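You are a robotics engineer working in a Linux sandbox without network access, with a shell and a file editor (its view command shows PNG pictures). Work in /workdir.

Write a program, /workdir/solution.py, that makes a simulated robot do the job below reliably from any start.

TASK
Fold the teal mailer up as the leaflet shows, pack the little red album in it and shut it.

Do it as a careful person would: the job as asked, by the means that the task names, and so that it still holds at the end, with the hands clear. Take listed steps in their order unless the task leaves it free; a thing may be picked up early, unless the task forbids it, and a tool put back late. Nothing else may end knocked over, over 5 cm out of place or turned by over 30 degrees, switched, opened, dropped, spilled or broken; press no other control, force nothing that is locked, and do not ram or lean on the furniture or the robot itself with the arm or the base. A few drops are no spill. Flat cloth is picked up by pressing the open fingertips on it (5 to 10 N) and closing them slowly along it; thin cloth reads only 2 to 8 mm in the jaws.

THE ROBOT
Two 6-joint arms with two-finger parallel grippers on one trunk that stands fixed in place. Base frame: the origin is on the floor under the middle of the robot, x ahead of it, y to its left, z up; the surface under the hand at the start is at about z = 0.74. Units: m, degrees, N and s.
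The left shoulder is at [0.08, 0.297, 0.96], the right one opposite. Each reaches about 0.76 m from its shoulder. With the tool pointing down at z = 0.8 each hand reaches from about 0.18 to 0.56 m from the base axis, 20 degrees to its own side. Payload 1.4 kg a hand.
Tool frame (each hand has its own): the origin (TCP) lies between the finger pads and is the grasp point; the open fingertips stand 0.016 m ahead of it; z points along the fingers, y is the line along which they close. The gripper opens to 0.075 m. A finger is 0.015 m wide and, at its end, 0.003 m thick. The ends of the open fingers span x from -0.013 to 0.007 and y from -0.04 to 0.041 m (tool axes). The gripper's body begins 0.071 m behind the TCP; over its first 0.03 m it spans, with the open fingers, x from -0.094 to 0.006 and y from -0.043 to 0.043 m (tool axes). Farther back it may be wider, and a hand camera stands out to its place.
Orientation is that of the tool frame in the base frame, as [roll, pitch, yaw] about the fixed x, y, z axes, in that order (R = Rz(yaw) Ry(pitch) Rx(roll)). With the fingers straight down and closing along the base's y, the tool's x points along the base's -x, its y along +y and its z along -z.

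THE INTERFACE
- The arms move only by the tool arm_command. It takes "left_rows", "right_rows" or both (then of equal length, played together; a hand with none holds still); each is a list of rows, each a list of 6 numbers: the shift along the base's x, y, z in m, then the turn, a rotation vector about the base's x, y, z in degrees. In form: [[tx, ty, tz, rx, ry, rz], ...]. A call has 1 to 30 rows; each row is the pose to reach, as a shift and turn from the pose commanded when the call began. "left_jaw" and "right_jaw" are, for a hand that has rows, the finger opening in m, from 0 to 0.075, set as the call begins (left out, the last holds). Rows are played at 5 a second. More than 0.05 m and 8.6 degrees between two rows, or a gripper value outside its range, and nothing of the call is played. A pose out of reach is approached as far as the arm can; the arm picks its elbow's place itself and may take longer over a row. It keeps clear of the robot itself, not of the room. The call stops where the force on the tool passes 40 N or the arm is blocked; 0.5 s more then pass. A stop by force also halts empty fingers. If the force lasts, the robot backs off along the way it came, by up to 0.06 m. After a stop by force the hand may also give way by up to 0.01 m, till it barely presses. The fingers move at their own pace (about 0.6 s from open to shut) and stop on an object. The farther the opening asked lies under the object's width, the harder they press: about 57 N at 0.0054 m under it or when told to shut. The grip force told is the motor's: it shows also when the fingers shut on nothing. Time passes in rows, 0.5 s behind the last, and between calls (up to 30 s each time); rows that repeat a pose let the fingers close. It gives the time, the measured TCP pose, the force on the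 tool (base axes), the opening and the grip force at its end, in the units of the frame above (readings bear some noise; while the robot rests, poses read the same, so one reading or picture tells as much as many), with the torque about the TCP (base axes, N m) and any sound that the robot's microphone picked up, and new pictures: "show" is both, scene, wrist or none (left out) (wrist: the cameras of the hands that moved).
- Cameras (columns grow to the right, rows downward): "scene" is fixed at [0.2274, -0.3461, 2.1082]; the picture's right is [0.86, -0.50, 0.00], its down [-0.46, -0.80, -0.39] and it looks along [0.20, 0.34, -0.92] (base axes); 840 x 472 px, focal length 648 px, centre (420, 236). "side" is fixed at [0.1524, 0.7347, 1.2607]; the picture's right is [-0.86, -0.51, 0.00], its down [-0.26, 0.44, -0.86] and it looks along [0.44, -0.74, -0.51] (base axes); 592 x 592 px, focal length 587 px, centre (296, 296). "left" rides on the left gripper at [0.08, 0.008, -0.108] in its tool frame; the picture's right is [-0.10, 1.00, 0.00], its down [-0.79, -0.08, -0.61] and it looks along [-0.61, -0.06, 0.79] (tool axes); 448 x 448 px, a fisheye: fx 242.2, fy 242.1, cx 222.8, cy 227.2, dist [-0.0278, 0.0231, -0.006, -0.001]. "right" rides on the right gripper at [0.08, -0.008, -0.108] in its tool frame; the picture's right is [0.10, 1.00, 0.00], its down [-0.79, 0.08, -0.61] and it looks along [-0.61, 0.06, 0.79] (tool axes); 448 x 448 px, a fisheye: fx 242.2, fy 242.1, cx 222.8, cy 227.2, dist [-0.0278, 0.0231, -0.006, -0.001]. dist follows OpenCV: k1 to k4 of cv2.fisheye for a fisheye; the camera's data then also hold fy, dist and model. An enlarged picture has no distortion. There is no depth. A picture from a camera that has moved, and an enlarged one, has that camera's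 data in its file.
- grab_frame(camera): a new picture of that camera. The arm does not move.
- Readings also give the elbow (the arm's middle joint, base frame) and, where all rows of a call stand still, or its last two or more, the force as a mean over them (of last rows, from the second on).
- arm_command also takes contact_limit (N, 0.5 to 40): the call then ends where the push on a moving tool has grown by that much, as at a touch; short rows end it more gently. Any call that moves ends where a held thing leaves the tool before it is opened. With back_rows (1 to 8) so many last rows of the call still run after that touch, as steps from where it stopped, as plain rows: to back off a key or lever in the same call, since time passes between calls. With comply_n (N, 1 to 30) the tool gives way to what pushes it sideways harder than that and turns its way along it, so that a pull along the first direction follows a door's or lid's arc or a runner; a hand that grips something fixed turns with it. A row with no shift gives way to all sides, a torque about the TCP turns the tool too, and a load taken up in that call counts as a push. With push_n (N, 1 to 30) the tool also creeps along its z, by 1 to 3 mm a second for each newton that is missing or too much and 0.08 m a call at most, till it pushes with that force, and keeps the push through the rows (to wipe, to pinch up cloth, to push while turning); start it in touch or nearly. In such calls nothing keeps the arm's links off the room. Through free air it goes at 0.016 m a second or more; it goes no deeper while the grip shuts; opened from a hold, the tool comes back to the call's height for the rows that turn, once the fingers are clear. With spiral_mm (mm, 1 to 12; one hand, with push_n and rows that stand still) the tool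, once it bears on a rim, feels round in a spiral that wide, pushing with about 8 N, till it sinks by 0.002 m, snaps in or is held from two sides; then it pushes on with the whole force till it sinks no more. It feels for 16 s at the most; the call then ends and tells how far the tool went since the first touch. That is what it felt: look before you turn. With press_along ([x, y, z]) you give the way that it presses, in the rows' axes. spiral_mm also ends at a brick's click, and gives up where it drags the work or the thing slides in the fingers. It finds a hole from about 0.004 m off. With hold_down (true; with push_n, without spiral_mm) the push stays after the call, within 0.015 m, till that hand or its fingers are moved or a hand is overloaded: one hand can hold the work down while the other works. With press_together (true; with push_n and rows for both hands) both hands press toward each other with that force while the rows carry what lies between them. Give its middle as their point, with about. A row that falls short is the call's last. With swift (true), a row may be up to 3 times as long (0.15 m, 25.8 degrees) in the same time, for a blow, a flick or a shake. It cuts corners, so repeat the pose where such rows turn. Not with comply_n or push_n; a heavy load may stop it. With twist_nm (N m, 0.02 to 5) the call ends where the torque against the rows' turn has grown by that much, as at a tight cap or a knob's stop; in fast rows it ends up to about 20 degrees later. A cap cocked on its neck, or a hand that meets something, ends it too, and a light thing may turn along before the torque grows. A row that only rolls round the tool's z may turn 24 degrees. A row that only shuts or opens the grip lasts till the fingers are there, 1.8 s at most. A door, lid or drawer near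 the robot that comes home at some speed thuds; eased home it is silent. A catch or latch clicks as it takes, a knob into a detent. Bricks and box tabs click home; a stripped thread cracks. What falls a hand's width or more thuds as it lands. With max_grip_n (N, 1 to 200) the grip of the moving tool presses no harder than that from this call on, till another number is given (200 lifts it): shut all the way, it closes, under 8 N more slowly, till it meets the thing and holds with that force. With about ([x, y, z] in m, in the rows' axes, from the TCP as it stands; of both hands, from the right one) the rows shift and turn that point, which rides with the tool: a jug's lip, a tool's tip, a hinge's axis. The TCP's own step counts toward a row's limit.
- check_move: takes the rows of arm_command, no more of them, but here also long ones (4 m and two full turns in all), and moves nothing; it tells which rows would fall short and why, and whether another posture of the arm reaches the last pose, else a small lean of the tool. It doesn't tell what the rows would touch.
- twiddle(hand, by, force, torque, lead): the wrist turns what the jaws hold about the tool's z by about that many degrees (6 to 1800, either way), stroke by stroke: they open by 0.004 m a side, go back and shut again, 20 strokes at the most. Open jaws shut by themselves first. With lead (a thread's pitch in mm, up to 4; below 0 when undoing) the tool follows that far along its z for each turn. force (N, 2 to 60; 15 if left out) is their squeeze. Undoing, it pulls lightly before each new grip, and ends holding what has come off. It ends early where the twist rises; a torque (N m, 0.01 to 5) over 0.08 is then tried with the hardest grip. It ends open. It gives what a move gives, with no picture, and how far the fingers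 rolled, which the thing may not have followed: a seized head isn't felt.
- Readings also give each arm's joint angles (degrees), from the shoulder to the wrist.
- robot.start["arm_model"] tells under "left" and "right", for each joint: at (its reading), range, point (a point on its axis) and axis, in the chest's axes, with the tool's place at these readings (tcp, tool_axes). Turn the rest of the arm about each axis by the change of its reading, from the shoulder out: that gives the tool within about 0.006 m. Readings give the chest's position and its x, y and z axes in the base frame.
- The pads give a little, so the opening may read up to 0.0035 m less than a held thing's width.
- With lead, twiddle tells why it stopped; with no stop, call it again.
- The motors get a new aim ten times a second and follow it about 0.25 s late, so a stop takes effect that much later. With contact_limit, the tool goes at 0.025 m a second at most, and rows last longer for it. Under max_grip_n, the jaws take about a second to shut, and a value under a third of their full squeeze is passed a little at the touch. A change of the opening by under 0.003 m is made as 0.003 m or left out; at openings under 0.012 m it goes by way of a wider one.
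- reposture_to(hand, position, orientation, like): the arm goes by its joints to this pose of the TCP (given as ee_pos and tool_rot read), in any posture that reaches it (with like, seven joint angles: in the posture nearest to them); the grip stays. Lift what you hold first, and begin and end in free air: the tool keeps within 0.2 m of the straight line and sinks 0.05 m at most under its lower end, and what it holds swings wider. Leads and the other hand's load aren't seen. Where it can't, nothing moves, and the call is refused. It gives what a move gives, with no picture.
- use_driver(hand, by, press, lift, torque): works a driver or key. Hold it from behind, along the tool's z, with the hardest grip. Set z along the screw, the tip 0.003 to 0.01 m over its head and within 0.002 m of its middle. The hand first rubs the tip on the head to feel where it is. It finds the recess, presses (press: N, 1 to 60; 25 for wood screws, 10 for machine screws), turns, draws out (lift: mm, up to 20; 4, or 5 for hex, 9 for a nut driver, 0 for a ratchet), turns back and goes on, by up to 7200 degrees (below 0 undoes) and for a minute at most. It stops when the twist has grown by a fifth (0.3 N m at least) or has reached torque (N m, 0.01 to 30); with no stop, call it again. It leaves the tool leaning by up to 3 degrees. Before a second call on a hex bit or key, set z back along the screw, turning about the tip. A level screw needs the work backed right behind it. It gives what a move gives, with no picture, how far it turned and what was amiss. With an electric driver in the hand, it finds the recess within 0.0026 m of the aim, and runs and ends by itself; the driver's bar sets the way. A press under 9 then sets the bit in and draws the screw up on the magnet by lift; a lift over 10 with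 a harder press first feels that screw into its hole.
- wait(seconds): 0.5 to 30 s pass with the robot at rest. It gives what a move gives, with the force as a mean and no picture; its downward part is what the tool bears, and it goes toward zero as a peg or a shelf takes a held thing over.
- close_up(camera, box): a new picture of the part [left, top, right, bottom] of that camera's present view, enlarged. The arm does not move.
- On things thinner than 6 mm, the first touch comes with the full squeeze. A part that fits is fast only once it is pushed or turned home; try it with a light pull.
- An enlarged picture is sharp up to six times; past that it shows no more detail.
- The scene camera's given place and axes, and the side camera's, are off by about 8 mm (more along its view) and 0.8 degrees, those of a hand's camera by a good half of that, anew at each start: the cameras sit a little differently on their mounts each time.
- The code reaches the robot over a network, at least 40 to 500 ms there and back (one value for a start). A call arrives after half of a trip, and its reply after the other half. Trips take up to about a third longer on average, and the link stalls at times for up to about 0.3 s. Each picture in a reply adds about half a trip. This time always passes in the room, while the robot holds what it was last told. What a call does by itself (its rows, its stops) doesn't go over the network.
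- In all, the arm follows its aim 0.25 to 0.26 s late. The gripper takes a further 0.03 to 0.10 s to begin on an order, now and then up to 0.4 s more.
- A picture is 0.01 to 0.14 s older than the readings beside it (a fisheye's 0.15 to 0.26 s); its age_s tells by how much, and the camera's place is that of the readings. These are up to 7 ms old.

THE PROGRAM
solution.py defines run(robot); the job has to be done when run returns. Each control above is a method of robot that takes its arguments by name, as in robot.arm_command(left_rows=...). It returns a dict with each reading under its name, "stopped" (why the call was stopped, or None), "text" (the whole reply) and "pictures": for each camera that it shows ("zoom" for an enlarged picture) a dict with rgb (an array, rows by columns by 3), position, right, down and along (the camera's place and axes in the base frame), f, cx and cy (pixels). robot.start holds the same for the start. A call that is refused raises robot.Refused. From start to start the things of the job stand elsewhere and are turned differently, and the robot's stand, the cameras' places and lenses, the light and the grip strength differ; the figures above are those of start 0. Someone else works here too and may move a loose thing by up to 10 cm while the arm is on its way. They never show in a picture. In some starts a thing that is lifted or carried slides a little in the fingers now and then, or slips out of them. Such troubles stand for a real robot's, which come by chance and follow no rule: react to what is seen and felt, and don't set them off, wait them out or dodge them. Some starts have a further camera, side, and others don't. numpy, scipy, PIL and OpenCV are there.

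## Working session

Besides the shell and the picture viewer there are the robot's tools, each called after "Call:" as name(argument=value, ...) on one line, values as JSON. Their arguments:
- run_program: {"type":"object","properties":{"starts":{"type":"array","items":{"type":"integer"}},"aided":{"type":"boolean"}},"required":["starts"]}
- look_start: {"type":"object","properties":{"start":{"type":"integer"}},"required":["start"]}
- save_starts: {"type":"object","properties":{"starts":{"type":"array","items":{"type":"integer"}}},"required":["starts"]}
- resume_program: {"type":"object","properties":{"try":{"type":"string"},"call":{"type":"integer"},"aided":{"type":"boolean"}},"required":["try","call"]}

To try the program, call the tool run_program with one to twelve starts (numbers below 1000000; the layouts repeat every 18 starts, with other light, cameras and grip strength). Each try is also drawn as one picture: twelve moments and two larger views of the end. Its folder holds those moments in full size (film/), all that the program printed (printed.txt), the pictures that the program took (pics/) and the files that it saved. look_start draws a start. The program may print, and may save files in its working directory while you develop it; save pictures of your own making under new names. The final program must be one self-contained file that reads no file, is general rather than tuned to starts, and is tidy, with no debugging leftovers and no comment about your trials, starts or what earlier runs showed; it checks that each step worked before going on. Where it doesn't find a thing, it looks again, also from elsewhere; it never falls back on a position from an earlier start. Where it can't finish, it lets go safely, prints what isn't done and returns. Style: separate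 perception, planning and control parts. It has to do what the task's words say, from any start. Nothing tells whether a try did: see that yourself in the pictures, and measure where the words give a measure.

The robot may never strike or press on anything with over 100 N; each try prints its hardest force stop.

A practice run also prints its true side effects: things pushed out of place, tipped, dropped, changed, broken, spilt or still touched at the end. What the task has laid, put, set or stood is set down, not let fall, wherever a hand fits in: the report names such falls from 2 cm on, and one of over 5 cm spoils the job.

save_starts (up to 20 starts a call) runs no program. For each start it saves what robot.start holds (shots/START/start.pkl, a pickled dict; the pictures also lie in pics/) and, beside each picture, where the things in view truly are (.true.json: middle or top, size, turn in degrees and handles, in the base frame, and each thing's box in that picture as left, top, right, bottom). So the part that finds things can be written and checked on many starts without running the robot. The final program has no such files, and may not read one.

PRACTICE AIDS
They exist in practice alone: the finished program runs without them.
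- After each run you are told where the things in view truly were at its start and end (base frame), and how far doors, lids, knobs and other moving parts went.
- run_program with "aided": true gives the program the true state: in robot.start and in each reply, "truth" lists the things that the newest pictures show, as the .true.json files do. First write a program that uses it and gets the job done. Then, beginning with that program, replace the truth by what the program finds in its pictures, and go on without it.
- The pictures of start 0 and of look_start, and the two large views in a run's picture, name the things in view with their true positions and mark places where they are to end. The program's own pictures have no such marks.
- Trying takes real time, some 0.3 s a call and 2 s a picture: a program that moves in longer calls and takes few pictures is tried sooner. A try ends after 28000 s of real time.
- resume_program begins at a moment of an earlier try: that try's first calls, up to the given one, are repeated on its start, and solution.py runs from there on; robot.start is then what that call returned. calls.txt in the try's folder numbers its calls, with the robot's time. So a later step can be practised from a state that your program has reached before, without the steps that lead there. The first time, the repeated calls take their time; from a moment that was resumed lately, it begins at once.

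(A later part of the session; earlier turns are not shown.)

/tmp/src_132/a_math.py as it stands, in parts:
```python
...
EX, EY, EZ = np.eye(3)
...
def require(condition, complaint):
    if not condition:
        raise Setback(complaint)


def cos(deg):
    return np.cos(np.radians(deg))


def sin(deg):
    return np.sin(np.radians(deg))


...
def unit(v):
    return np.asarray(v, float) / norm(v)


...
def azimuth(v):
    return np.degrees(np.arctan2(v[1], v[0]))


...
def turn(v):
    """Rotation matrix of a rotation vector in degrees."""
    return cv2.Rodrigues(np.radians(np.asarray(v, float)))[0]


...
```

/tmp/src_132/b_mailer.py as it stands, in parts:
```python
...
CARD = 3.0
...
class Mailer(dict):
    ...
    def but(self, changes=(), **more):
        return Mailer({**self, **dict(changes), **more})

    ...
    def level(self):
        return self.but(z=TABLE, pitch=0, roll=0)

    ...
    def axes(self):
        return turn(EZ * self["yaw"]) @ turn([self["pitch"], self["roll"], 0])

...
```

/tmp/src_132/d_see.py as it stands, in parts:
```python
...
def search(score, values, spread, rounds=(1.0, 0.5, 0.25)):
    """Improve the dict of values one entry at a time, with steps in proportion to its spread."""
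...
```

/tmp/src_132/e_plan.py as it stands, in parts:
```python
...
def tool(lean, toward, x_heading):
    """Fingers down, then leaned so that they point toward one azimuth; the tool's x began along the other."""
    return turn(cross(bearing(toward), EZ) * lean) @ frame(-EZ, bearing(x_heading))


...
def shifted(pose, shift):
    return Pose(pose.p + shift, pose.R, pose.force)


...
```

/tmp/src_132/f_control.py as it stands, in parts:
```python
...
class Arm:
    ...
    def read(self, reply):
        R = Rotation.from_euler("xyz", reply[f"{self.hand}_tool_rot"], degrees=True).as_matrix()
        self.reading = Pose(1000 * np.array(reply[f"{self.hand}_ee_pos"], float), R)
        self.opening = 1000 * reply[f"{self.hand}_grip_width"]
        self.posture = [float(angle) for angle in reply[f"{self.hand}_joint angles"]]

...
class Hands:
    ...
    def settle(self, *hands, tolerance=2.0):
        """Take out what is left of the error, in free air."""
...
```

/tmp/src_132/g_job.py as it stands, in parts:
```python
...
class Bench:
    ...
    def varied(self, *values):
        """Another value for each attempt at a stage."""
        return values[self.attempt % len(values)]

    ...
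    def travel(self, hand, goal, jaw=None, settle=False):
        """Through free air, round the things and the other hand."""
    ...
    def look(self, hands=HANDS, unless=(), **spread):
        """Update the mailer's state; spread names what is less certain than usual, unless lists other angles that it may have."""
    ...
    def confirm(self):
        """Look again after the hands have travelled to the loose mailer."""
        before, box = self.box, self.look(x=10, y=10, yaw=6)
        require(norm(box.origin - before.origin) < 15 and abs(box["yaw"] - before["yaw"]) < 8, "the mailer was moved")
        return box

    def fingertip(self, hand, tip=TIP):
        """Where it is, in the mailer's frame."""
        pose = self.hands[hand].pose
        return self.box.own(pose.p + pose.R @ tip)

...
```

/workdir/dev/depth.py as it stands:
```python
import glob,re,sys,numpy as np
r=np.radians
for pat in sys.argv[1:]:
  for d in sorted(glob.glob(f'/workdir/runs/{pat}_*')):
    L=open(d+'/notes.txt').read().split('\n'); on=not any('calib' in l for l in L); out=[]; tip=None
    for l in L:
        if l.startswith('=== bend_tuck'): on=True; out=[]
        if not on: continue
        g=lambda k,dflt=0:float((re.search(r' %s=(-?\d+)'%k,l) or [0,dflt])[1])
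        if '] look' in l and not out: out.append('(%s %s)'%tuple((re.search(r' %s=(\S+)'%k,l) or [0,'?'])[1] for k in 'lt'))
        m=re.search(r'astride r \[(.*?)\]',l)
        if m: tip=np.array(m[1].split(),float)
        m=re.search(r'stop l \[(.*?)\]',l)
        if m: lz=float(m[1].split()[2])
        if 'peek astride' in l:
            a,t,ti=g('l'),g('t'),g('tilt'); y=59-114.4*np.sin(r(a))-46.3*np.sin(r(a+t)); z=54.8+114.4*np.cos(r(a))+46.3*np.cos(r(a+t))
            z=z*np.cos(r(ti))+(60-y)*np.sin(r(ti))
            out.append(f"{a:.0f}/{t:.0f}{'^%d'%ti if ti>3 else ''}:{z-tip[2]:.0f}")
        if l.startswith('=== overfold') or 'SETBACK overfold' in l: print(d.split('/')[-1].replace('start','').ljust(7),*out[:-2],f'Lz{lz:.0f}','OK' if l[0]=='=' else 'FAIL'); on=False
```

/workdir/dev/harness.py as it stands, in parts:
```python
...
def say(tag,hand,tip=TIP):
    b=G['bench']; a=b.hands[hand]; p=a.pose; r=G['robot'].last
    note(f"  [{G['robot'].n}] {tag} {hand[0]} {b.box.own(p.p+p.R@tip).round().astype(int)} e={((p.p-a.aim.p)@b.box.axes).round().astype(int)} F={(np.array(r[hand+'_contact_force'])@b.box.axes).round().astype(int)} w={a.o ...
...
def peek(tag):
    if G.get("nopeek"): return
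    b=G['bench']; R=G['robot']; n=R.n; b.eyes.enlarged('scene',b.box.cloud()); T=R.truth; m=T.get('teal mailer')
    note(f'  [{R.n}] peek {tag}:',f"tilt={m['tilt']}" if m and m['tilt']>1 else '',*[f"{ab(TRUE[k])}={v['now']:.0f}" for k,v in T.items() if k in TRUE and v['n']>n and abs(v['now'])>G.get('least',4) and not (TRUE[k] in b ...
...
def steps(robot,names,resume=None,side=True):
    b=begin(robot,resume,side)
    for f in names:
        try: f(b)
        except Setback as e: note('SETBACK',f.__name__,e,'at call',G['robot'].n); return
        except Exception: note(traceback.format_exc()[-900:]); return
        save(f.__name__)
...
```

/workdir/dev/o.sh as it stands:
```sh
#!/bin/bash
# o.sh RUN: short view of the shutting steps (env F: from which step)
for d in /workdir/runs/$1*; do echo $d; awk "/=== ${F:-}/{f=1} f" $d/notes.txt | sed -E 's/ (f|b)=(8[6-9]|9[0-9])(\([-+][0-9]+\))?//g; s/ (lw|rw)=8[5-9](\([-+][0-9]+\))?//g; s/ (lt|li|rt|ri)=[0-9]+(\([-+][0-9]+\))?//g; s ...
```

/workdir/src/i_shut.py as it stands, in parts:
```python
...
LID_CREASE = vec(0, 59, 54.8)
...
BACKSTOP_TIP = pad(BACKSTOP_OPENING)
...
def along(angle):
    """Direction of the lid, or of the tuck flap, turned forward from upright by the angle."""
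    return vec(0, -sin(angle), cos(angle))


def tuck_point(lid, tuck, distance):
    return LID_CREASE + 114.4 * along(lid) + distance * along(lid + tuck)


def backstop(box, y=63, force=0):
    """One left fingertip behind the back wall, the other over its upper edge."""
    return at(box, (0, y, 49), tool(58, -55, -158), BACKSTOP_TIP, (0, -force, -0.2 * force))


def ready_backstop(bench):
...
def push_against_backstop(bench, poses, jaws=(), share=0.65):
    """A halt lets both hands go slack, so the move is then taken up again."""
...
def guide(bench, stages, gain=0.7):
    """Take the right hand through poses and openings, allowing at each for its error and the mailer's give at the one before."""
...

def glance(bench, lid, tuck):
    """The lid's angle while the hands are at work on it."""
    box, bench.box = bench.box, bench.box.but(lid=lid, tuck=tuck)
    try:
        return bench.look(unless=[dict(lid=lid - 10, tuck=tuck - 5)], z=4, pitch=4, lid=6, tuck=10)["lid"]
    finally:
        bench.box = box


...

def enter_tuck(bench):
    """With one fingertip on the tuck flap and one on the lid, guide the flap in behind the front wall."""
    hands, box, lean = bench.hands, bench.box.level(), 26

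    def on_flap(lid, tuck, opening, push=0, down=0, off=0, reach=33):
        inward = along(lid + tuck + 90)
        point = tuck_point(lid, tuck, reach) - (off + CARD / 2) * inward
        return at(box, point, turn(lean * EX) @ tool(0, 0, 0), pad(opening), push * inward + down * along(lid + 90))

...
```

```bash
cd /workdir && python - <<'E'
s=open('src/i_shut.py').read()
a=s.index('def glance('); b=s.index('def enter_tuck(')
s=s[:a]+'''def glance(bench, *guesses):
    """The mailer as it is while the hands are at work on its lid; each guess gives the angles of lid and tuck flap."""
    box = bench.box
    try:
        first, *others = (dict(lid=lid, tuck=tuck) for lid, tuck in guesses)
        bench.box = box.but(first)
        return bench.look(unless=others, z=4, pitch=4, lid=6, tuck=10)
    finally:
        bench.box = box


def overfold_tuck(bench):
    """With one fingertip on the lid, push the tuck flap's edge round with the other pad; then squeeze the fold."""
    hands, box = bench.hands, bench.box.level()

    def on_edge(lid, tuck, lean, opening, depth, push=0, off=0):
        point = tuck_point(lid, tuck, 46.3)
        return at(box, point + off * along(lid), turn(lean * EX) @ tool(0, 0, 0), pad(opening) - depth * EZ, push * unit(LID_CREASE - point))

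    def spanning(lid, tuck, push=0, off=0, depth=bench.varied(9, 11, 7, 12)):
        slant = azimuth((75, depth)) + np.degrees(np.arcsin((46.3 * sin(tuck) + CARD / 2) / np.hypot(75, depth)))
        return on_edge(lid, tuck, slant + lid - 90 - 0.3 * push, 75, depth, push, off)

    def astride(lid, tuck, lean, push, depth):
        opening = min(75, (46.3 * sin(tuck) + CARD + depth * sin(lid - lean)) / cos(lid - lean))
        pose = on_edge(lid, tuck, lean, opening, depth, push)
        return pose._replace(force=pose.force - (tuck > 125) * EZ), opening

    def folded(tuck):
        """The lid rises as the flap goes round, so that the flap's edge passes over the front wall."""
        return min(lid - 3, np.interp(tuck, (40, 55, 100), (74, 71, 60))), tuck

    def squeezing():
        """It is cut short if the lid rises so far that its wings might come out."""
        if glance(bench, (58, 100), (48, 95))["lid"] > 46:
            yield astride(57, 122, 21, 2.5, 9)
            if glance(bench, (53, 118), (43, 113))["lid"] > 47:
                yield astride(56, 138, 29, 1.5, 11)
                yield astride(56, 138, 29, 1.5, 11)
                yield astride(52, 112, 20, 0.5, 17)

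    def span():
        return bench.fingertip("left", BACKSTOP_TIP)[1] - bench.fingertip("right", pad(hands["right"].jaw))[1]

    if box["tuck"] > 68:
        return
    ready_backstop(bench)
    bench.travel("right", shifted(spanning(box["lid"], box["tuck"], off=12), 25 * EZ), jaw=75, settle=True)
    box = bench.confirm().level()
    hands.go("left", backstop(box), step=10)
    lid, tuck, stiffness = box["lid"] + 4, box["tuck"], np.interp(box["tuck"], (32, 55), (1, 0.45))
    hands.go("right", spanning(lid, tuck, off=10), step=10)
    hands.settle("right")
    say('astride', 'right', pad(75)); say('stop', 'left', BACKSTOP_TIP); peek('astride')
    way = [spanning(lid, tuck, off=-3), spanning(lid, tuck, 2 * stiffness), spanning(*folded(tuck + 12), 5 * stiffness)]
    push_against_backstop(bench, way)
    say('astride', 'right', pad(75)); say('stop', 'left', BACKSTOP_TIP); peek('astride')
    for push in (6.5, 7.5, 8.5, 9.5, 10.5, 12):
        if span() < 134:
            break
        push_against_backstop(bench, [spanning(*folded(max(55, tuck + 25)), push * stiffness)])
        say('astride', 'right', pad(75)); say('stop', 'left', BACKSTOP_TIP); peek('astride')
    state = glance(bench, (65, 75), (56, tuck), (lid, tuck))
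    require(span() > 108 and state["lid"] > 50 and state["tuck"] > tuck + 12, "the finger lost the tuck flap's edge")
    push_against_backstop(bench, [on_edge(*folded(100), 17, 70, 8, 3)], {"right": 70})
    say('astride', 'right', pad(72)); say('stop', 'left', BACKSTOP_TIP); peek('astride')
    require(span() > 100, "the finger lost the tuck flap's edge")
    guide(bench, squeezing(), 0.5)
    push_against_backstop(bench, [on_edge(51, 85, 20, 75, 16), shifted(on_edge(50, 72, 20, 75, 14), -6 * box.axes[:, 1])], {"right": 75})
    say('astride', 'right', pad(75)); say('stop', 'left', BACKSTOP_TIP); peek('astride')
    hands.go("right", shifted(on_edge(50, 72, 20, 75, -20), -10 * box.axes[:, 1]), step=10)
    bench.box = box.but(lid=47, tuck=76)
    bench.look(unless=[dict(lid=60, tuck=48), dict(lid=33, tuck=77), dict(lid=lid, tuck=tuck)], x=8, y=8, yaw=6, lid=8, tuck=12)
    require(bench.box["tuck"] > 62, "the tuck flap did not stay folded")


'''+s[b:]
open('src/i_shut.py','w').write(s)
E
grep -n "def but" -A6 src/b_mailer.py
cat > solution.py <<'E'
import sys; sys.path.insert(0,'/workdir/dev')
from harness import *
import re
def run(robot):
    import os
    s=re.search(r'start(\d+)',os.getcwd())
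    at_={'314':550,'315':530}
    t=robot.start['time']; cand=[(r,n) for r,n in eval(open('/workdir/dev/points.txt').read())]
    for r,n in cand:
        line=open(f'/workdir/runs/{r}/calls.txt').read().split('\n')[n-1].split()
        if abs(float(line[1])-t)<0.3: return steps(robot,[lower_tuck_edge,overfold_tuck],resume=(r,n))
E
for s in 313 320 317; do grep -E "=== bend_tuck" runs/132_start$s/notes.txt; done; echo "[('132_start314',550),('132_start315',530)]" > dev/points.txt; sed -n 550p runs/132_start314/calls.txt
```

```text
84:    def but(self, changes=(), **more):
85-        return Mailer({**self, **dict(changes), **more})
86-
87-    def toward(self, other, share):
88-        return Mailer({name: value + (other[name] - value) * share for name, value in self.items()})
89-
90-    def level(self):
=== bend_tuck done at call 564
=== bend_tuck done at call 538
=== bend_tuck done at call 568
550 853.8 s grab_frame
```

Call:
resume_program(try="132_start314", call=550, aided=true)

```text
start 314: the program ran to its end; ended at 891 s after 42 calls; force stops 0; side effects: swap box lid is still touched; picture: runs/133_start314/film.png
truly, at the start (base frame, m): teal mailer middle [0.469, 0.113, 0.741], turned -73.0 degrees; little red album middle [0.653, -0.064, 0.751], turned -2.0 degrees; teal mailer inside top [0.473, 0.114, 0.743], turned -73.0 degrees; teal mailer right front ear middle [0.422, -0.022, 0.741], turned to -0.0 degrees (shut 90.0, open 0.0); teal mailer left front ear middle [0.355, 0.2, 0.741], turned to -0.0 degrees (shut 90.0, open 0.0); teal mailer left wall top middle [0.426, 0.257, 0.741], turned to 0.0 degrees (shut 90.0, open 0.0); teal mailer left outer wall middle [0.434, 0.228, 0.741], turned to -0.0 degrees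 (shut 90.0, open 0.0); teal mailer left inner wall middle [0.417, 0.285, 0.741], turned to 0.0 degrees (shut 90.0, open 0.0); teal mailer front wall middle [0.388, 0.088, 0.741], turned to 0.0 degrees (shut 90.0, open 0.0); teal mailer right wall top middle [0.512, -0.03, 0.741], turned to 0.0 degrees (shut 90.0, open 0.0); teal mailer right inner wall middle [0.521, -0.058, 0.741], turned to 0.0 degrees (shut 90.0, open 0.0); teal mailer right outer wall middle [0.504, -0.002, 0.741], turned to -0.0 degrees (shut 90.0, open 0.0); teal mailer left back ear middle [0.516, 0.248, 0.741], turned to 0.0 degrees (shut 90.0, open 0.0); teal mailer back wall middle [0.551, 0.138, 0.741], turned to -0.0 degrees (shut 90.0, open 0.0); teal mailer right back ear middle [0.583, 0.027, 0.741], turned to 0.0 degrees (shut 90.0, open 0.0); teal mailer left lid wing middle [0.604, 0.26, 0.741], turned to 0.0 degrees (shut 90.0, open 0.0)
truly, at the end (base frame, m): teal mailer middle [0.421, 0.024, 0.741], turned -51.0 degrees; little red album middle [0.425, 0.018, 0.754], turned 38.0 degrees; teal mailer inside top [0.425, 0.026, 0.743], turned -51.0 degrees; teal mailer tuck flap middle [0.392, 0.0, 0.87], turned to 75.8 degrees (shut 90.0, open 0.0); teal mailer back wall middle [0.467, 0.061, 0.768], turned to 90.5 degrees (shut 90.0, open 0.0); teal mailer lid middle [0.438, 0.037, 0.838], turned to 40.9 degrees (shut 90.0, open 0.0); teal mailer left back ear middle [0.391, 0.115, 0.767], turned to 89.5 degrees (shut 90.0, open 0.0); teal mailer left lid wing middle [0.373, 0.092, 0.826], turned to 85.8 degrees (shut 90.0, open 0.0); teal mailer left wall top middle [0.365, 0.094, 0.795], turned to 81.2 degrees (shut 90.0, open 0.0); teal mailer left inner wall middle [0.367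, 0.091, 0.77], turned to 98.0 degrees (shut 90.0, open 0.0); teal mailer right back ear middle [0.504, -0.026, 0.767], turned to 89.5 degrees (shut 90.0, open 0.0); teal mailer right lid wing middle [0.478, -0.038, 0.826], turned to 85.4 degrees (shut 90.0, open 0.0); teal mailer left outer wall middle [0.363, 0.097, 0.768], turned to 89.5 degrees (shut 90.0, open 0.0); teal mailer right wall top middle [0.478, -0.046, 0.794], turned to 92.4 degrees (shut 90.0, open 0.0); teal mailer right inner wall middle [0.476, -0.043, 0.768], turned to 86.9 degrees (shut 90.0, open 0.0); teal mailer front wall middle [0.376, -0.013, 0.768], turned to 90.6 degrees (shut 90.0, open 0.0)
truly, parts that move: teal mailer right front ear turns from 90 (shut) to 0 (open) degrees: -0 at the start, -13.5 to 134.1 on the way, 89.5 at the end; teal mailer left front ear turns from 90 (shut) to 0 (open) degrees: -0 at the start, -13.5 to 142.3 on the way, 89.5 at the end; teal mailer left wall top turns from 90 (shut) to 0 (open) degrees: 0 at the start, 0 to 90.4 on the way, 81.2 at the end; teal mailer left outer wall turns from 90 (shut) to 0 (open) degrees: -0 at the start, -0.1 to 90.5 on the way, 89.5 at the end; teal mailer left inner wall turns from 90 (shut) to 0 (open) degrees: 0 at the start, -0.8 to 112.2 on the way, 98 at the end; teal mailer front wall turns from 90 (shut) to 0 (open) degrees: 0 at the start, 0 to 141.1 on the way, 90.6 at the end; teal mailer right wall top turns from 90 (shut) to 0 (open) degrees: 0 at the start, 0 to 99.2 on the way, 92.4 at the end; teal mailer right inner wall turns from 90 (shut) to 0 (open) degrees: 0 at the start, 0 to 110.8 on the way, 86.9 at the end
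```

Call:
resume_program(try="132_start315", call=530, aided=true)

```text
start 315: the program ran to its end; ended at 804 s after 38 calls; force stops 0; side effects: none; picture: runs/134_start315/film.png
truly, at the start (base frame, m): teal mailer middle [0.33, 0.177, 0.741], turned -89.0 degrees; little red album middle [0.377, -0.146, 0.751], turned 106.0 degrees; teal mailer inside top [0.334, 0.177, 0.743], turned -89.0 degrees; teal mailer right inner wall middle [0.334, -0.003, 0.741], turned to 0.0 degrees (shut 90.0, open 0.0); teal mailer right front ear middle [0.249, 0.059, 0.741], turned to -0.0 degrees (shut 90.0, open 0.0); teal mailer right wall top middle [0.333, 0.027, 0.741], turned to 0.0 degrees (shut 90.0, open 0.0); teal mailer right outer wall middle [0.333, 0.057, 0.741], turned to -0.0 degrees (shut 90.0, open 0.0); teal mailer left outer wall middle [0.328, 0.297, 0.741], turned to -0.0 degrees (shut 90.0, open 0.0); teal mailer left front ear middle [0.244, 0.291, 0.741], turned to -0.0 degrees (shut 90.0, open 0.0); teal mailer right back ear middle [0.417, 0.063, 0.741], turned to 0.0 degrees (shut 90.0, open 0.0); teal mailer left wall top middle [0.327, 0.326, 0.741], turned to 0.0 degrees (shut 90.0, open 0.0); teal mailer front wall middle [0.245, 0.175, 0.741], turned to 0.0 degrees (shut 90.0, open 0.0); teal mailer left inner wall middle [0.326, 0.356, 0.741], turned to 0.0 degrees (shut 90.0, open 0.0); teal mailer left back ear middle [0.412, 0.294, 0.741], turned to 0.0 degrees (shut 90.0, open 0.0); teal mailer back wall middle [0.416, 0.178, 0.741], turned to -0.0 degrees (shut 90.0, open 0.0); teal mailer right lid wing middle [0.503, 0.079, 0.741], turned to 0.0 degrees (shut 90.0, open 0.0)
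truly, at the end (base frame, m): teal mailer middle [0.413, 0.022, 0.741], turned -44.0 degrees; little red album middle [0.419, 0.014, 0.754], turned -135.0 degrees; teal mailer inside top [0.416, 0.025, 0.743], turned -44.0 degrees; teal mailer tuck flap middle [0.381, -0.011, 0.867], turned to 59.7 degrees (shut 90.0, open 0.0); teal mailer back wall middle [0.454, 0.064, 0.768], turned to 90.6 degrees (shut 90.0, open 0.0); teal mailer lid middle [0.425, 0.034, 0.834], turned to 46.0 degrees (shut 90.0, open 0.0); teal mailer left back ear middle [0.372, 0.109, 0.766], turned to 89.5 degrees (shut 90.0, open 0.0); teal mailer left lid wing middle [0.356, 0.082, 0.821], turned to 86.9 degrees (shut 90.0, open 0.0); teal mailer left wall top middle [0.349, 0.085, 0.795], turned to 84.9 degrees (shut 90.0, open 0.0); teal mailer left inner wall middle [0.352, 0.083, 0.769], turned to 94.3 degrees (shut 90.0, open 0.0); teal mailer right back ear middle [0.501, -0.017, 0.766], turned to 89.5 degrees (shut 90.0, open 0.0); teal mailer right lid wing middle [0.475, -0.034, 0.821], turned to 86.7 degrees (shut 90.0, open 0.0); teal mailer left outer wall middle [0.346, 0.088, 0.768], turned to 89.5 degrees (shut 90.0, open 0.0); teal mailer right wall top middle [0.478, -0.041, 0.794], turned to 93.2 degrees (shut 90.0, open 0.0); teal mailer right inner wall middle [0.475, -0.038, 0.768], turned to 86.0 degrees (shut 90.0, open 0.0); teal mailer front wall middle [0.373, -0.02, 0.768], turned to 90.6 degrees (shut 90.0, open 0.0)
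truly, parts that move: teal mailer right inner wall turns from 90 (shut) to 0 (open) degrees: 0 at the start, 0 to 106.5 on the way, 86 at the end; teal mailer right front ear turns from 90 (shut) to 0 (open) degrees: -0 at the start, -12.4 to 135.9 on the way, 89.5 at the end; teal mailer right wall top turns from 90 (shut) to 0 (open) degrees: 0 at the start, -0.2 to 99.6 on the way, 93.2 at the end; teal mailer right outer wall turns from 90 (shut) to 0 (open) degrees: -0 at the start, -0.9 to 90.5 on the way, 89.5 at the end; teal mailer left outer wall turns from 90 (shut) to 0 (open) degrees: -0 at the start, -0.1 to 90.5 on the way, 89.5 at the end; teal mailer left front ear turns from 90 (shut) to 0 (open) degrees: -0 at the start, -12.4 to 146 on the way, 89.5 at the end; teal mailer right back ear turns from 90 (shut) to 0 (open) degrees: 0 at the start, -1.1 to 140.5 on the way, 89.5 at the end; teal mailer left wall top turns from 90 (shut) to 0 (open) degrees: 0 at the start, 0 to 94.6 on the way, 84.9 at the end
```

```bash
cd /workdir && dev/o.sh 133; dev/o.sh 134; python dev/depth.py 133 134
```

```text
/workdir/runs/133_start314
=== lower_tuck_edge done at call 550
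 look z1 p-0 r0 n555 b1 | tilt=0 t=35 l=74
 astride r [ 0 -104 52] e=[-1 -1 1] stop l [-2 62 47]  t=35 l=76
 astride r [ -3 -80 60] e=[-3 7 5] stop l [-1 62 48]  t=56 l=66
 astride r [ -3 -70 60] e=[-3 10 6] stop l [ 0 62 48]  t=72 l=63
 look z2 p-0 r-0 n485 b1 | tilt=0 t=73 l=62
 astride r [ -2 -51 64] e=[-2 4 5] stop l [ 0 64 48]  tilt=2 t=96 l=57
 look z3 p-2 r0 n506 b2 | tilt=2 t=96 l=57
 astride r [ -1 -31 67] e=[-1 3 5] stop l [ 0 63 48]  t=117 l=49
 look z1 p0 r0 n502 b2 | tilt=0 t=117 l=49
 astride r [ 0 -14 68] e=[-1 6 7] stop l [ 1 61 50]  t=134 l=45
 astride r [ 0 -14 67] e=[ 0 10 9] stop l [ 1 61 50]  t=134 l=45
 astride r [ -2 -32 64] e=[-3 13 8] stop l [ 1 61 50]  t=94 l=41
 astride r [ 2 -68 91] e=[2 1 2] stop l [ 1 62 48]  t=76 l=41
 look z1 p0 r-0 n644 b1 | tilt=0 t=76 l=41
=== overfold_tuck done at call 592
/workdir/runs/134_start315
=== lower_tuck_edge done at call 530
 look z1 p1 r-0 n376 b3 | tilt=0 t=28(+5) l=74(-3)
 astride r [ 0 -102 63] e=[ 0 0 -1] stop l [ 0 64 43]  t=28 l=74
 astride r [ 3 -86 61] e=[2 2 1] stop l [ 0 66 43]  tilt=2 t=41 l=73
 astride r [ 2 -79 59] e=[2 2 2] stop l [ 0 67 44]  tilt=3 t=51 l=72
 astride r [ 2 -76 59] e=[2 5 3] stop l [ 0 67 44]  tilt=4 t=55 l=72
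 astride r [ 2 -72 61] e=[1 8 5] stop l [ 0 67 45]  tilt=4 t=62 l=69
 astride r [ 0 -47 69] e=[-1 31 15] stop l [-1 63 48]  t=102 l=52
 look z3 p0 r-2 n313 b5 | tilt=0 t=106 l=50
 astride r [ 0 -43 64] e=[-1 9 4] stop l [ 0 61 50]  t=100 l=46
 look z1 p0 r-1 n332 b4 | tilt=0 t=100 l=46(-3)
 astride r [ 3 -67 92] e=[2 1 1] stop l [ 0 63 49]  t=60 l=46
 look z1 p1 r-1 n472 b3 | tilt=0 t=60(+5) l=46(-3)
=== overfold_tuck done at call 568
133_314 (74 35) 76/35:14 66/56:17 63/72:14 57/96:16 49/117:18 45/134:21 45/134:22 Lz48 OK
134_315 (74(-3) 28(+5)) 74/28:14 73/41:14 72/51:14 72/55^4:13 69/62^4:14 52/102:15 Lz49 OK
```

```bash
cd /workdir && sed -i 's/if span() < 134:/if span() < 140:/' src/i_shut.py; for s in 317 316 314 319 312 320; do echo $s; awk '/fold_left_ears done/{f=1} /fold_left_wall done/{exit} f' runs/132_start$s/notes.txt | grep -E "seat|click|lever" | sed -E 's/ (lo|lfe|lbe)=90//g; s/ +/ /g; s/\[[0-9]+\] //; s/peek [a-z]+://; s/ w=.*//; s/ F=\[[^]]*\]//' | tr '\n' ' ' | cut -c1-520; echo; done; grep -n "lt=" runs/132_start317/notes.txt | grep -o "lt=[0-9]*" | uniq | tr '\n' ' '
```

```text
317
 ! 298 ['heard: click, click']  lever l [-92 -6 17] e=[-2 6 1]   f=89 lt=80 li=101 b=85  seat l [-88 -24 41] e=[ 0 -11 -16]   f=92 lt=79 li=100 b=88  seat l [-87 -32 37] e=[ -2 -19 -20]   f=92 lt=79 li=100 b=88  seat l [-88 -26 39] e=[ 2 -13 -18]   f=92 lt=79 li=100 b=88 

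316
 ! 323 ['heard: click, click']  lever l [-92 -7 20] e=[-3 5 4]   b=84 lt=80 li=101 f=89  seat l [-89 -15 54] e=[-1 -3 -3]   b=88 lt=79 li=100 f=92  seat l [-87 -30 39] e=[ -2 -17 -18]   b=88 lt=79 li=100 f=92  seat l [-91 -19 56] e=[-1 -6 -2]   b=88 lt=80 li=100 f=92 

314
 lever l [-91 -8 19] e=[-1 5 5]   lt=79 li=102 f=88 b=84  ! 275 ['heard: click, click']  lever l [-91 -8 18] e=[-1 4 4]   lt=79 li=101 f=88 b=84  seat l [-88 -13 56] e=[ 0 -1 -1]   lt=79 li=100 f=92 b=88  seat l [-86 -16 56] e=[-1 -3 -2]   lt=80 li=99 f=92 b=88  seat l [-92 -16 57] e=[-2 -3 0]   lt=82 li=97 f=92 b=88 

319
 ! 254 ['heard: click, click']  lever l [-89 -8 17] e=[0 4 1]   f=89 lt=79 li=101 b=84  seat l [-88 -14 55] e=[ 0 -2 -2]   f=92 lt=81 li=98 b=88  seat l [-85 -17 54] e=[ 0 -5 -4]   f=92 lt=81 li=98 b=88  seat l [-91 -17 55] e=[-1 -5 -3]   f=92 lt=82 li=98 b=88 

312
 ! 283 ['heard: click, click']  lever l [-88 -12 15] e=[1 0 0]   lt=80 li=101 f=90 b=84  seat l [-86 -15 60] e=[ 2 -2 3]   f=92 b=88  seat l [-86 -16 60] e=[-1 -3 2]   lt=94 li=86 f=92 b=88  seat l [-91 -13 60] e=[-1 -1 3]   lt=93 li=86 f=92 b=88 

320
 ! 247 ['heard: click, click']  lever l [-93 -8 21] e=[-3 4 5]   f=90 lt=80 li=101 b=84  seat l [-89 -17 56] e=[-1 -5 -1]   f=92 lt=81 li=99 b=88  seat l [-89 -18 55] e=[-4 -5 -3]   f=92 b=88  seat l [-90 -15 56] e=[ 0 -3 -1]   f=92 b=88 

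lt=0 lt=14 lt=0 lt=14 lt=0 lt=14 lt=0 lt=20 lt=18 lt=25 lt=1 lt=22 lt=14 lt=22 lt=1 lt=22 lt=0 lt=22 lt=0 lt=22 lt=0 lt=34 lt=22 lt=0 lt=22 lt=0 lt=22 lt=0 lt=22 lt=0 lt=22 lt=0 lt=21 lt=6 lt=21 lt=0 lt=21 lt=0 lt=35 lt=0 lt=35 lt=75 lt=83 lt=89 lt=71 lt=80 lt=0 lt=79 lt=0 lt=79 lt=0 lt=79 lt=0 lt=79 lt=0 lt=79 lt=0 lt=79 lt=0 lt=79 lt=0 lt=79 lt=2 lt=79 lt=1 lt=79 lt=80 lt=0 lt=80 lt=79 lt=0 lt=79 lt=0 lt=79 lt=0 lt=79 lt=0 lt=79 lt=0 lt=79 lt=0 lt=79 lt=0 lt=79 lt=0 lt=79 lt=0 lt=79 lt=0 lt=79 lt=0 lt=79 lt=0 lt=79 lt=0 lt=79 lt=0 lt=79 lt=0 lt=79 lt=0 lt=79 lt=1 lt=79 lt=0 lt=79 lt=0 lt=79 lt=0 lt=79 lt=0 lt=79 lt=0 lt=79 lt=0 lt=79 lt=0 lt=79 lt=0 lt=79 lt=0 lt=79 lt=0 lt=79 lt=0 lt=79 
```

```bash
cd /workdir && sed -n 3,12p runs/132_start312/notes.txt | cut -c1-150; echo ...; awk '/set_mailer_aside done/{f=1} /pack_album done/{exit} f' runs/132_start312/notes.txt | cut -c1-110 | head -24; echo; awk '/set_mailer_aside done/{f=1} /pack_album done/{exit} f' runs/132_start313/notes.txt | cut -c1-130 | head -12; sed -n 411,415p runs/132_start313/calls.txt; grep -B6 "SETBACK press_lid" runs/132_start317/notes.txt | cut -c1-170
```

```text
  [66] look [403 111] -58 z-0 p-0 r-0 n625 b7 | dxy=[0 0] dyaw=-0 tilt=0
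  [67] album (array([ 738., -104.,  751.]), 19) (array([ 1.5, -0.4]), 0)
  [73] look [403 111] -58 z-0 p0 r-0 n1009 b4 | dxy=[0 0] dyaw=-0 tilt=0
  [82] look [390  74] -74 z-0 p0 r0 n610 b7 | dxy=[0 0] dyaw=1 tilt=0
  [83] album (array([ 737., -103.,  751.]), 19) (array([0.5, 0.3]), 0)
  [89] look [391  74] -74 z-0 p0 r0 n1040 b3 | dxy=[0 0] dyaw=0 tilt=0
   ! 90 ['stopped in row 4 (left hand): the force on the tool passed its limit at 40 N (the readings are from after the stop); the commanded pose is n
SETBACK lay_out stopped in row 4 (left hand): the force on the tool passed its limit at 40 N (the readings are from after the stop); the commanded pos
  [100] look [391  74] -74 z-0 p-0 r-0 n754 b7 | dxy=[0 0] dyaw=0 tilt=0
=== recover done at call 100
...
=== set_mailer_aside done at call 430
  [432] album (array([ 736., -102.,  751.]), 20) (array([0.1, 1. ]), 1)
  [438] album (array([ 735., -103.,  751.]), 19) (array([-0.7,  0.5]), 0)
  [445] album (array([ 670., -125.,  751.]), 15) (array([-68.5, -22.3]), -4)
  [451] album (array([ 672., -122.,  751.]), 15) (array([-65.7, -19.4]), -4)
  [457] album (array([ 671., -124.,  751.]), 15) (array([0.8, 0.9]), 0)
  [463] album (array([ 670., -123.,  751.]), 16) (array([-0. ,  2.1]), 1)
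  [469] album (array([ 671., -124.,  751.]), 16) (array([1.1, 1.1]), 1)
  [473] album (array([ 671., -123.,  751.]), 16) (array([0.7, 1.8]), 1)
  [479] album (array([ 670., -124.,  751.]), 15) (array([-0.8,  1.1]), 0)
SETBACK pack_album the album could not be slid
  [486] look [386  84] -89 z0 p-1 r0 n556 b5 | 
=== recover done at call 486
  [488] album (array([ 671., -124.,  751.]), 17) (array([-0.6,  1.1]), 2)
  [493] album (array([ 670., -123.,  751.]), 13) (array([-1. ,  1.9]), -2)
  [499] album (array([ 671., -124.,  751.]), 15) (array([1.2, 0.8]), -1)
  [503] album (array([ 671., -123.,  751.]), 16) (array([0.4, 2.3]), 0)
  [509] album None 
  [512] album (array([ 641., -132.,  751.]), 6) (array([8.1, 3.5]), -10)
  [518] album (array([ 648., -129.,  751.]), 16) (array([15.2,  6.6]), 38)
  [524] album (array([ 457., -174.,  751.]), 17) (array([-0. ,  0.8]), 0)
  [529] album (array([ 457., -174.,  751.]), 18) (array([0.3, 1.2]), 1)
  [535] album (array([ 500., -158.,  751.]), 22) (array([1.9, 0.6]), 0)
SETBACK pack_album the album could not be slid

=== set_mailer_aside done at call 404
  [406] album (array([ 614., -181.,  751.]), -29) (array([4.9, 4.8]), 2)
  [412] album (array([ 624., -177.,  751.]), -22) (array([15.1,  8.3]), 9)
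   ! 414 ['stopped in row 5 (right hand): the force on the tool passed its limit at 40 N (the readings are from after the stop); t
SETBACK pack_album stopped in row 5 (right hand): the force on the tool passed its limit at 40 N (the readings are from after the 
  [421] look [387  90] -89 z1 p-0 r-0 n638 b2 | dxy=[0 0] dyaw=-0 tilt=0 lt=85(+5) li=94(-4) f=89 b=89
=== recover done at call 421
  [423] album (array([ 614., -181.,  751.]), -30) (array([5. , 5.2]), 1)
  [429] album (array([ 629., -176.,  751.]), -18) (array([20.1, 10.2]), 13)
  [435] album (array([ 616., -181.,  751.]), -29) (array([5.4, 5.7]), 1)
  [440] album (array([ 618., -180.,  751.]), -24) (array([7.6, 6.5]), 6)
  [446] album (array([ 499., -160.,  751.]), -23) (array([3.9, 3. ]), 1)
411 733.0 s close_up
412 733.5 s grab_frame
413 735.9 s arm_command
414 737.6 s arm_command
415 739.4 s arm_command
  [639] look [421  15] -46 z0 p1 r-1 n502 b3 | dxy=[ 1 -1] dyaw=-0 tilt=0 f=90(+4) lt=79(+11) li=100(-10) b=91 lw=88(-3) l=76(-4) rw=88 t=100
=== enter_tuck done at call 639
  [647] look [418  16] -47 z0 p0 r0 n552 b1 | dxy=[-2  0] dyaw=-0 tilt=0 f=90 lt=79(+11) li=100(-10) b=91 lw=88(-3) l=76 rw=88 t=100
  [648] press r [  1 -39  51] e=[ 1 -3 -5] F=[ 0 -1  9] w=0.0
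  [649] peek press:  f=90 lt=79 li=100 b=91 lw=89 l=91 rw=89 t=88
  [656] look [417  17] -47 z0 p-0 r0 n598 b1 | dxy=[-3  1] dyaw=-1 tilt=0 f=90 lt=79(+11) li=100(-10) b=91 lw=89(-4) l=91 t=88(-11)
SETBACK press_lid the lid did not stay shut
```

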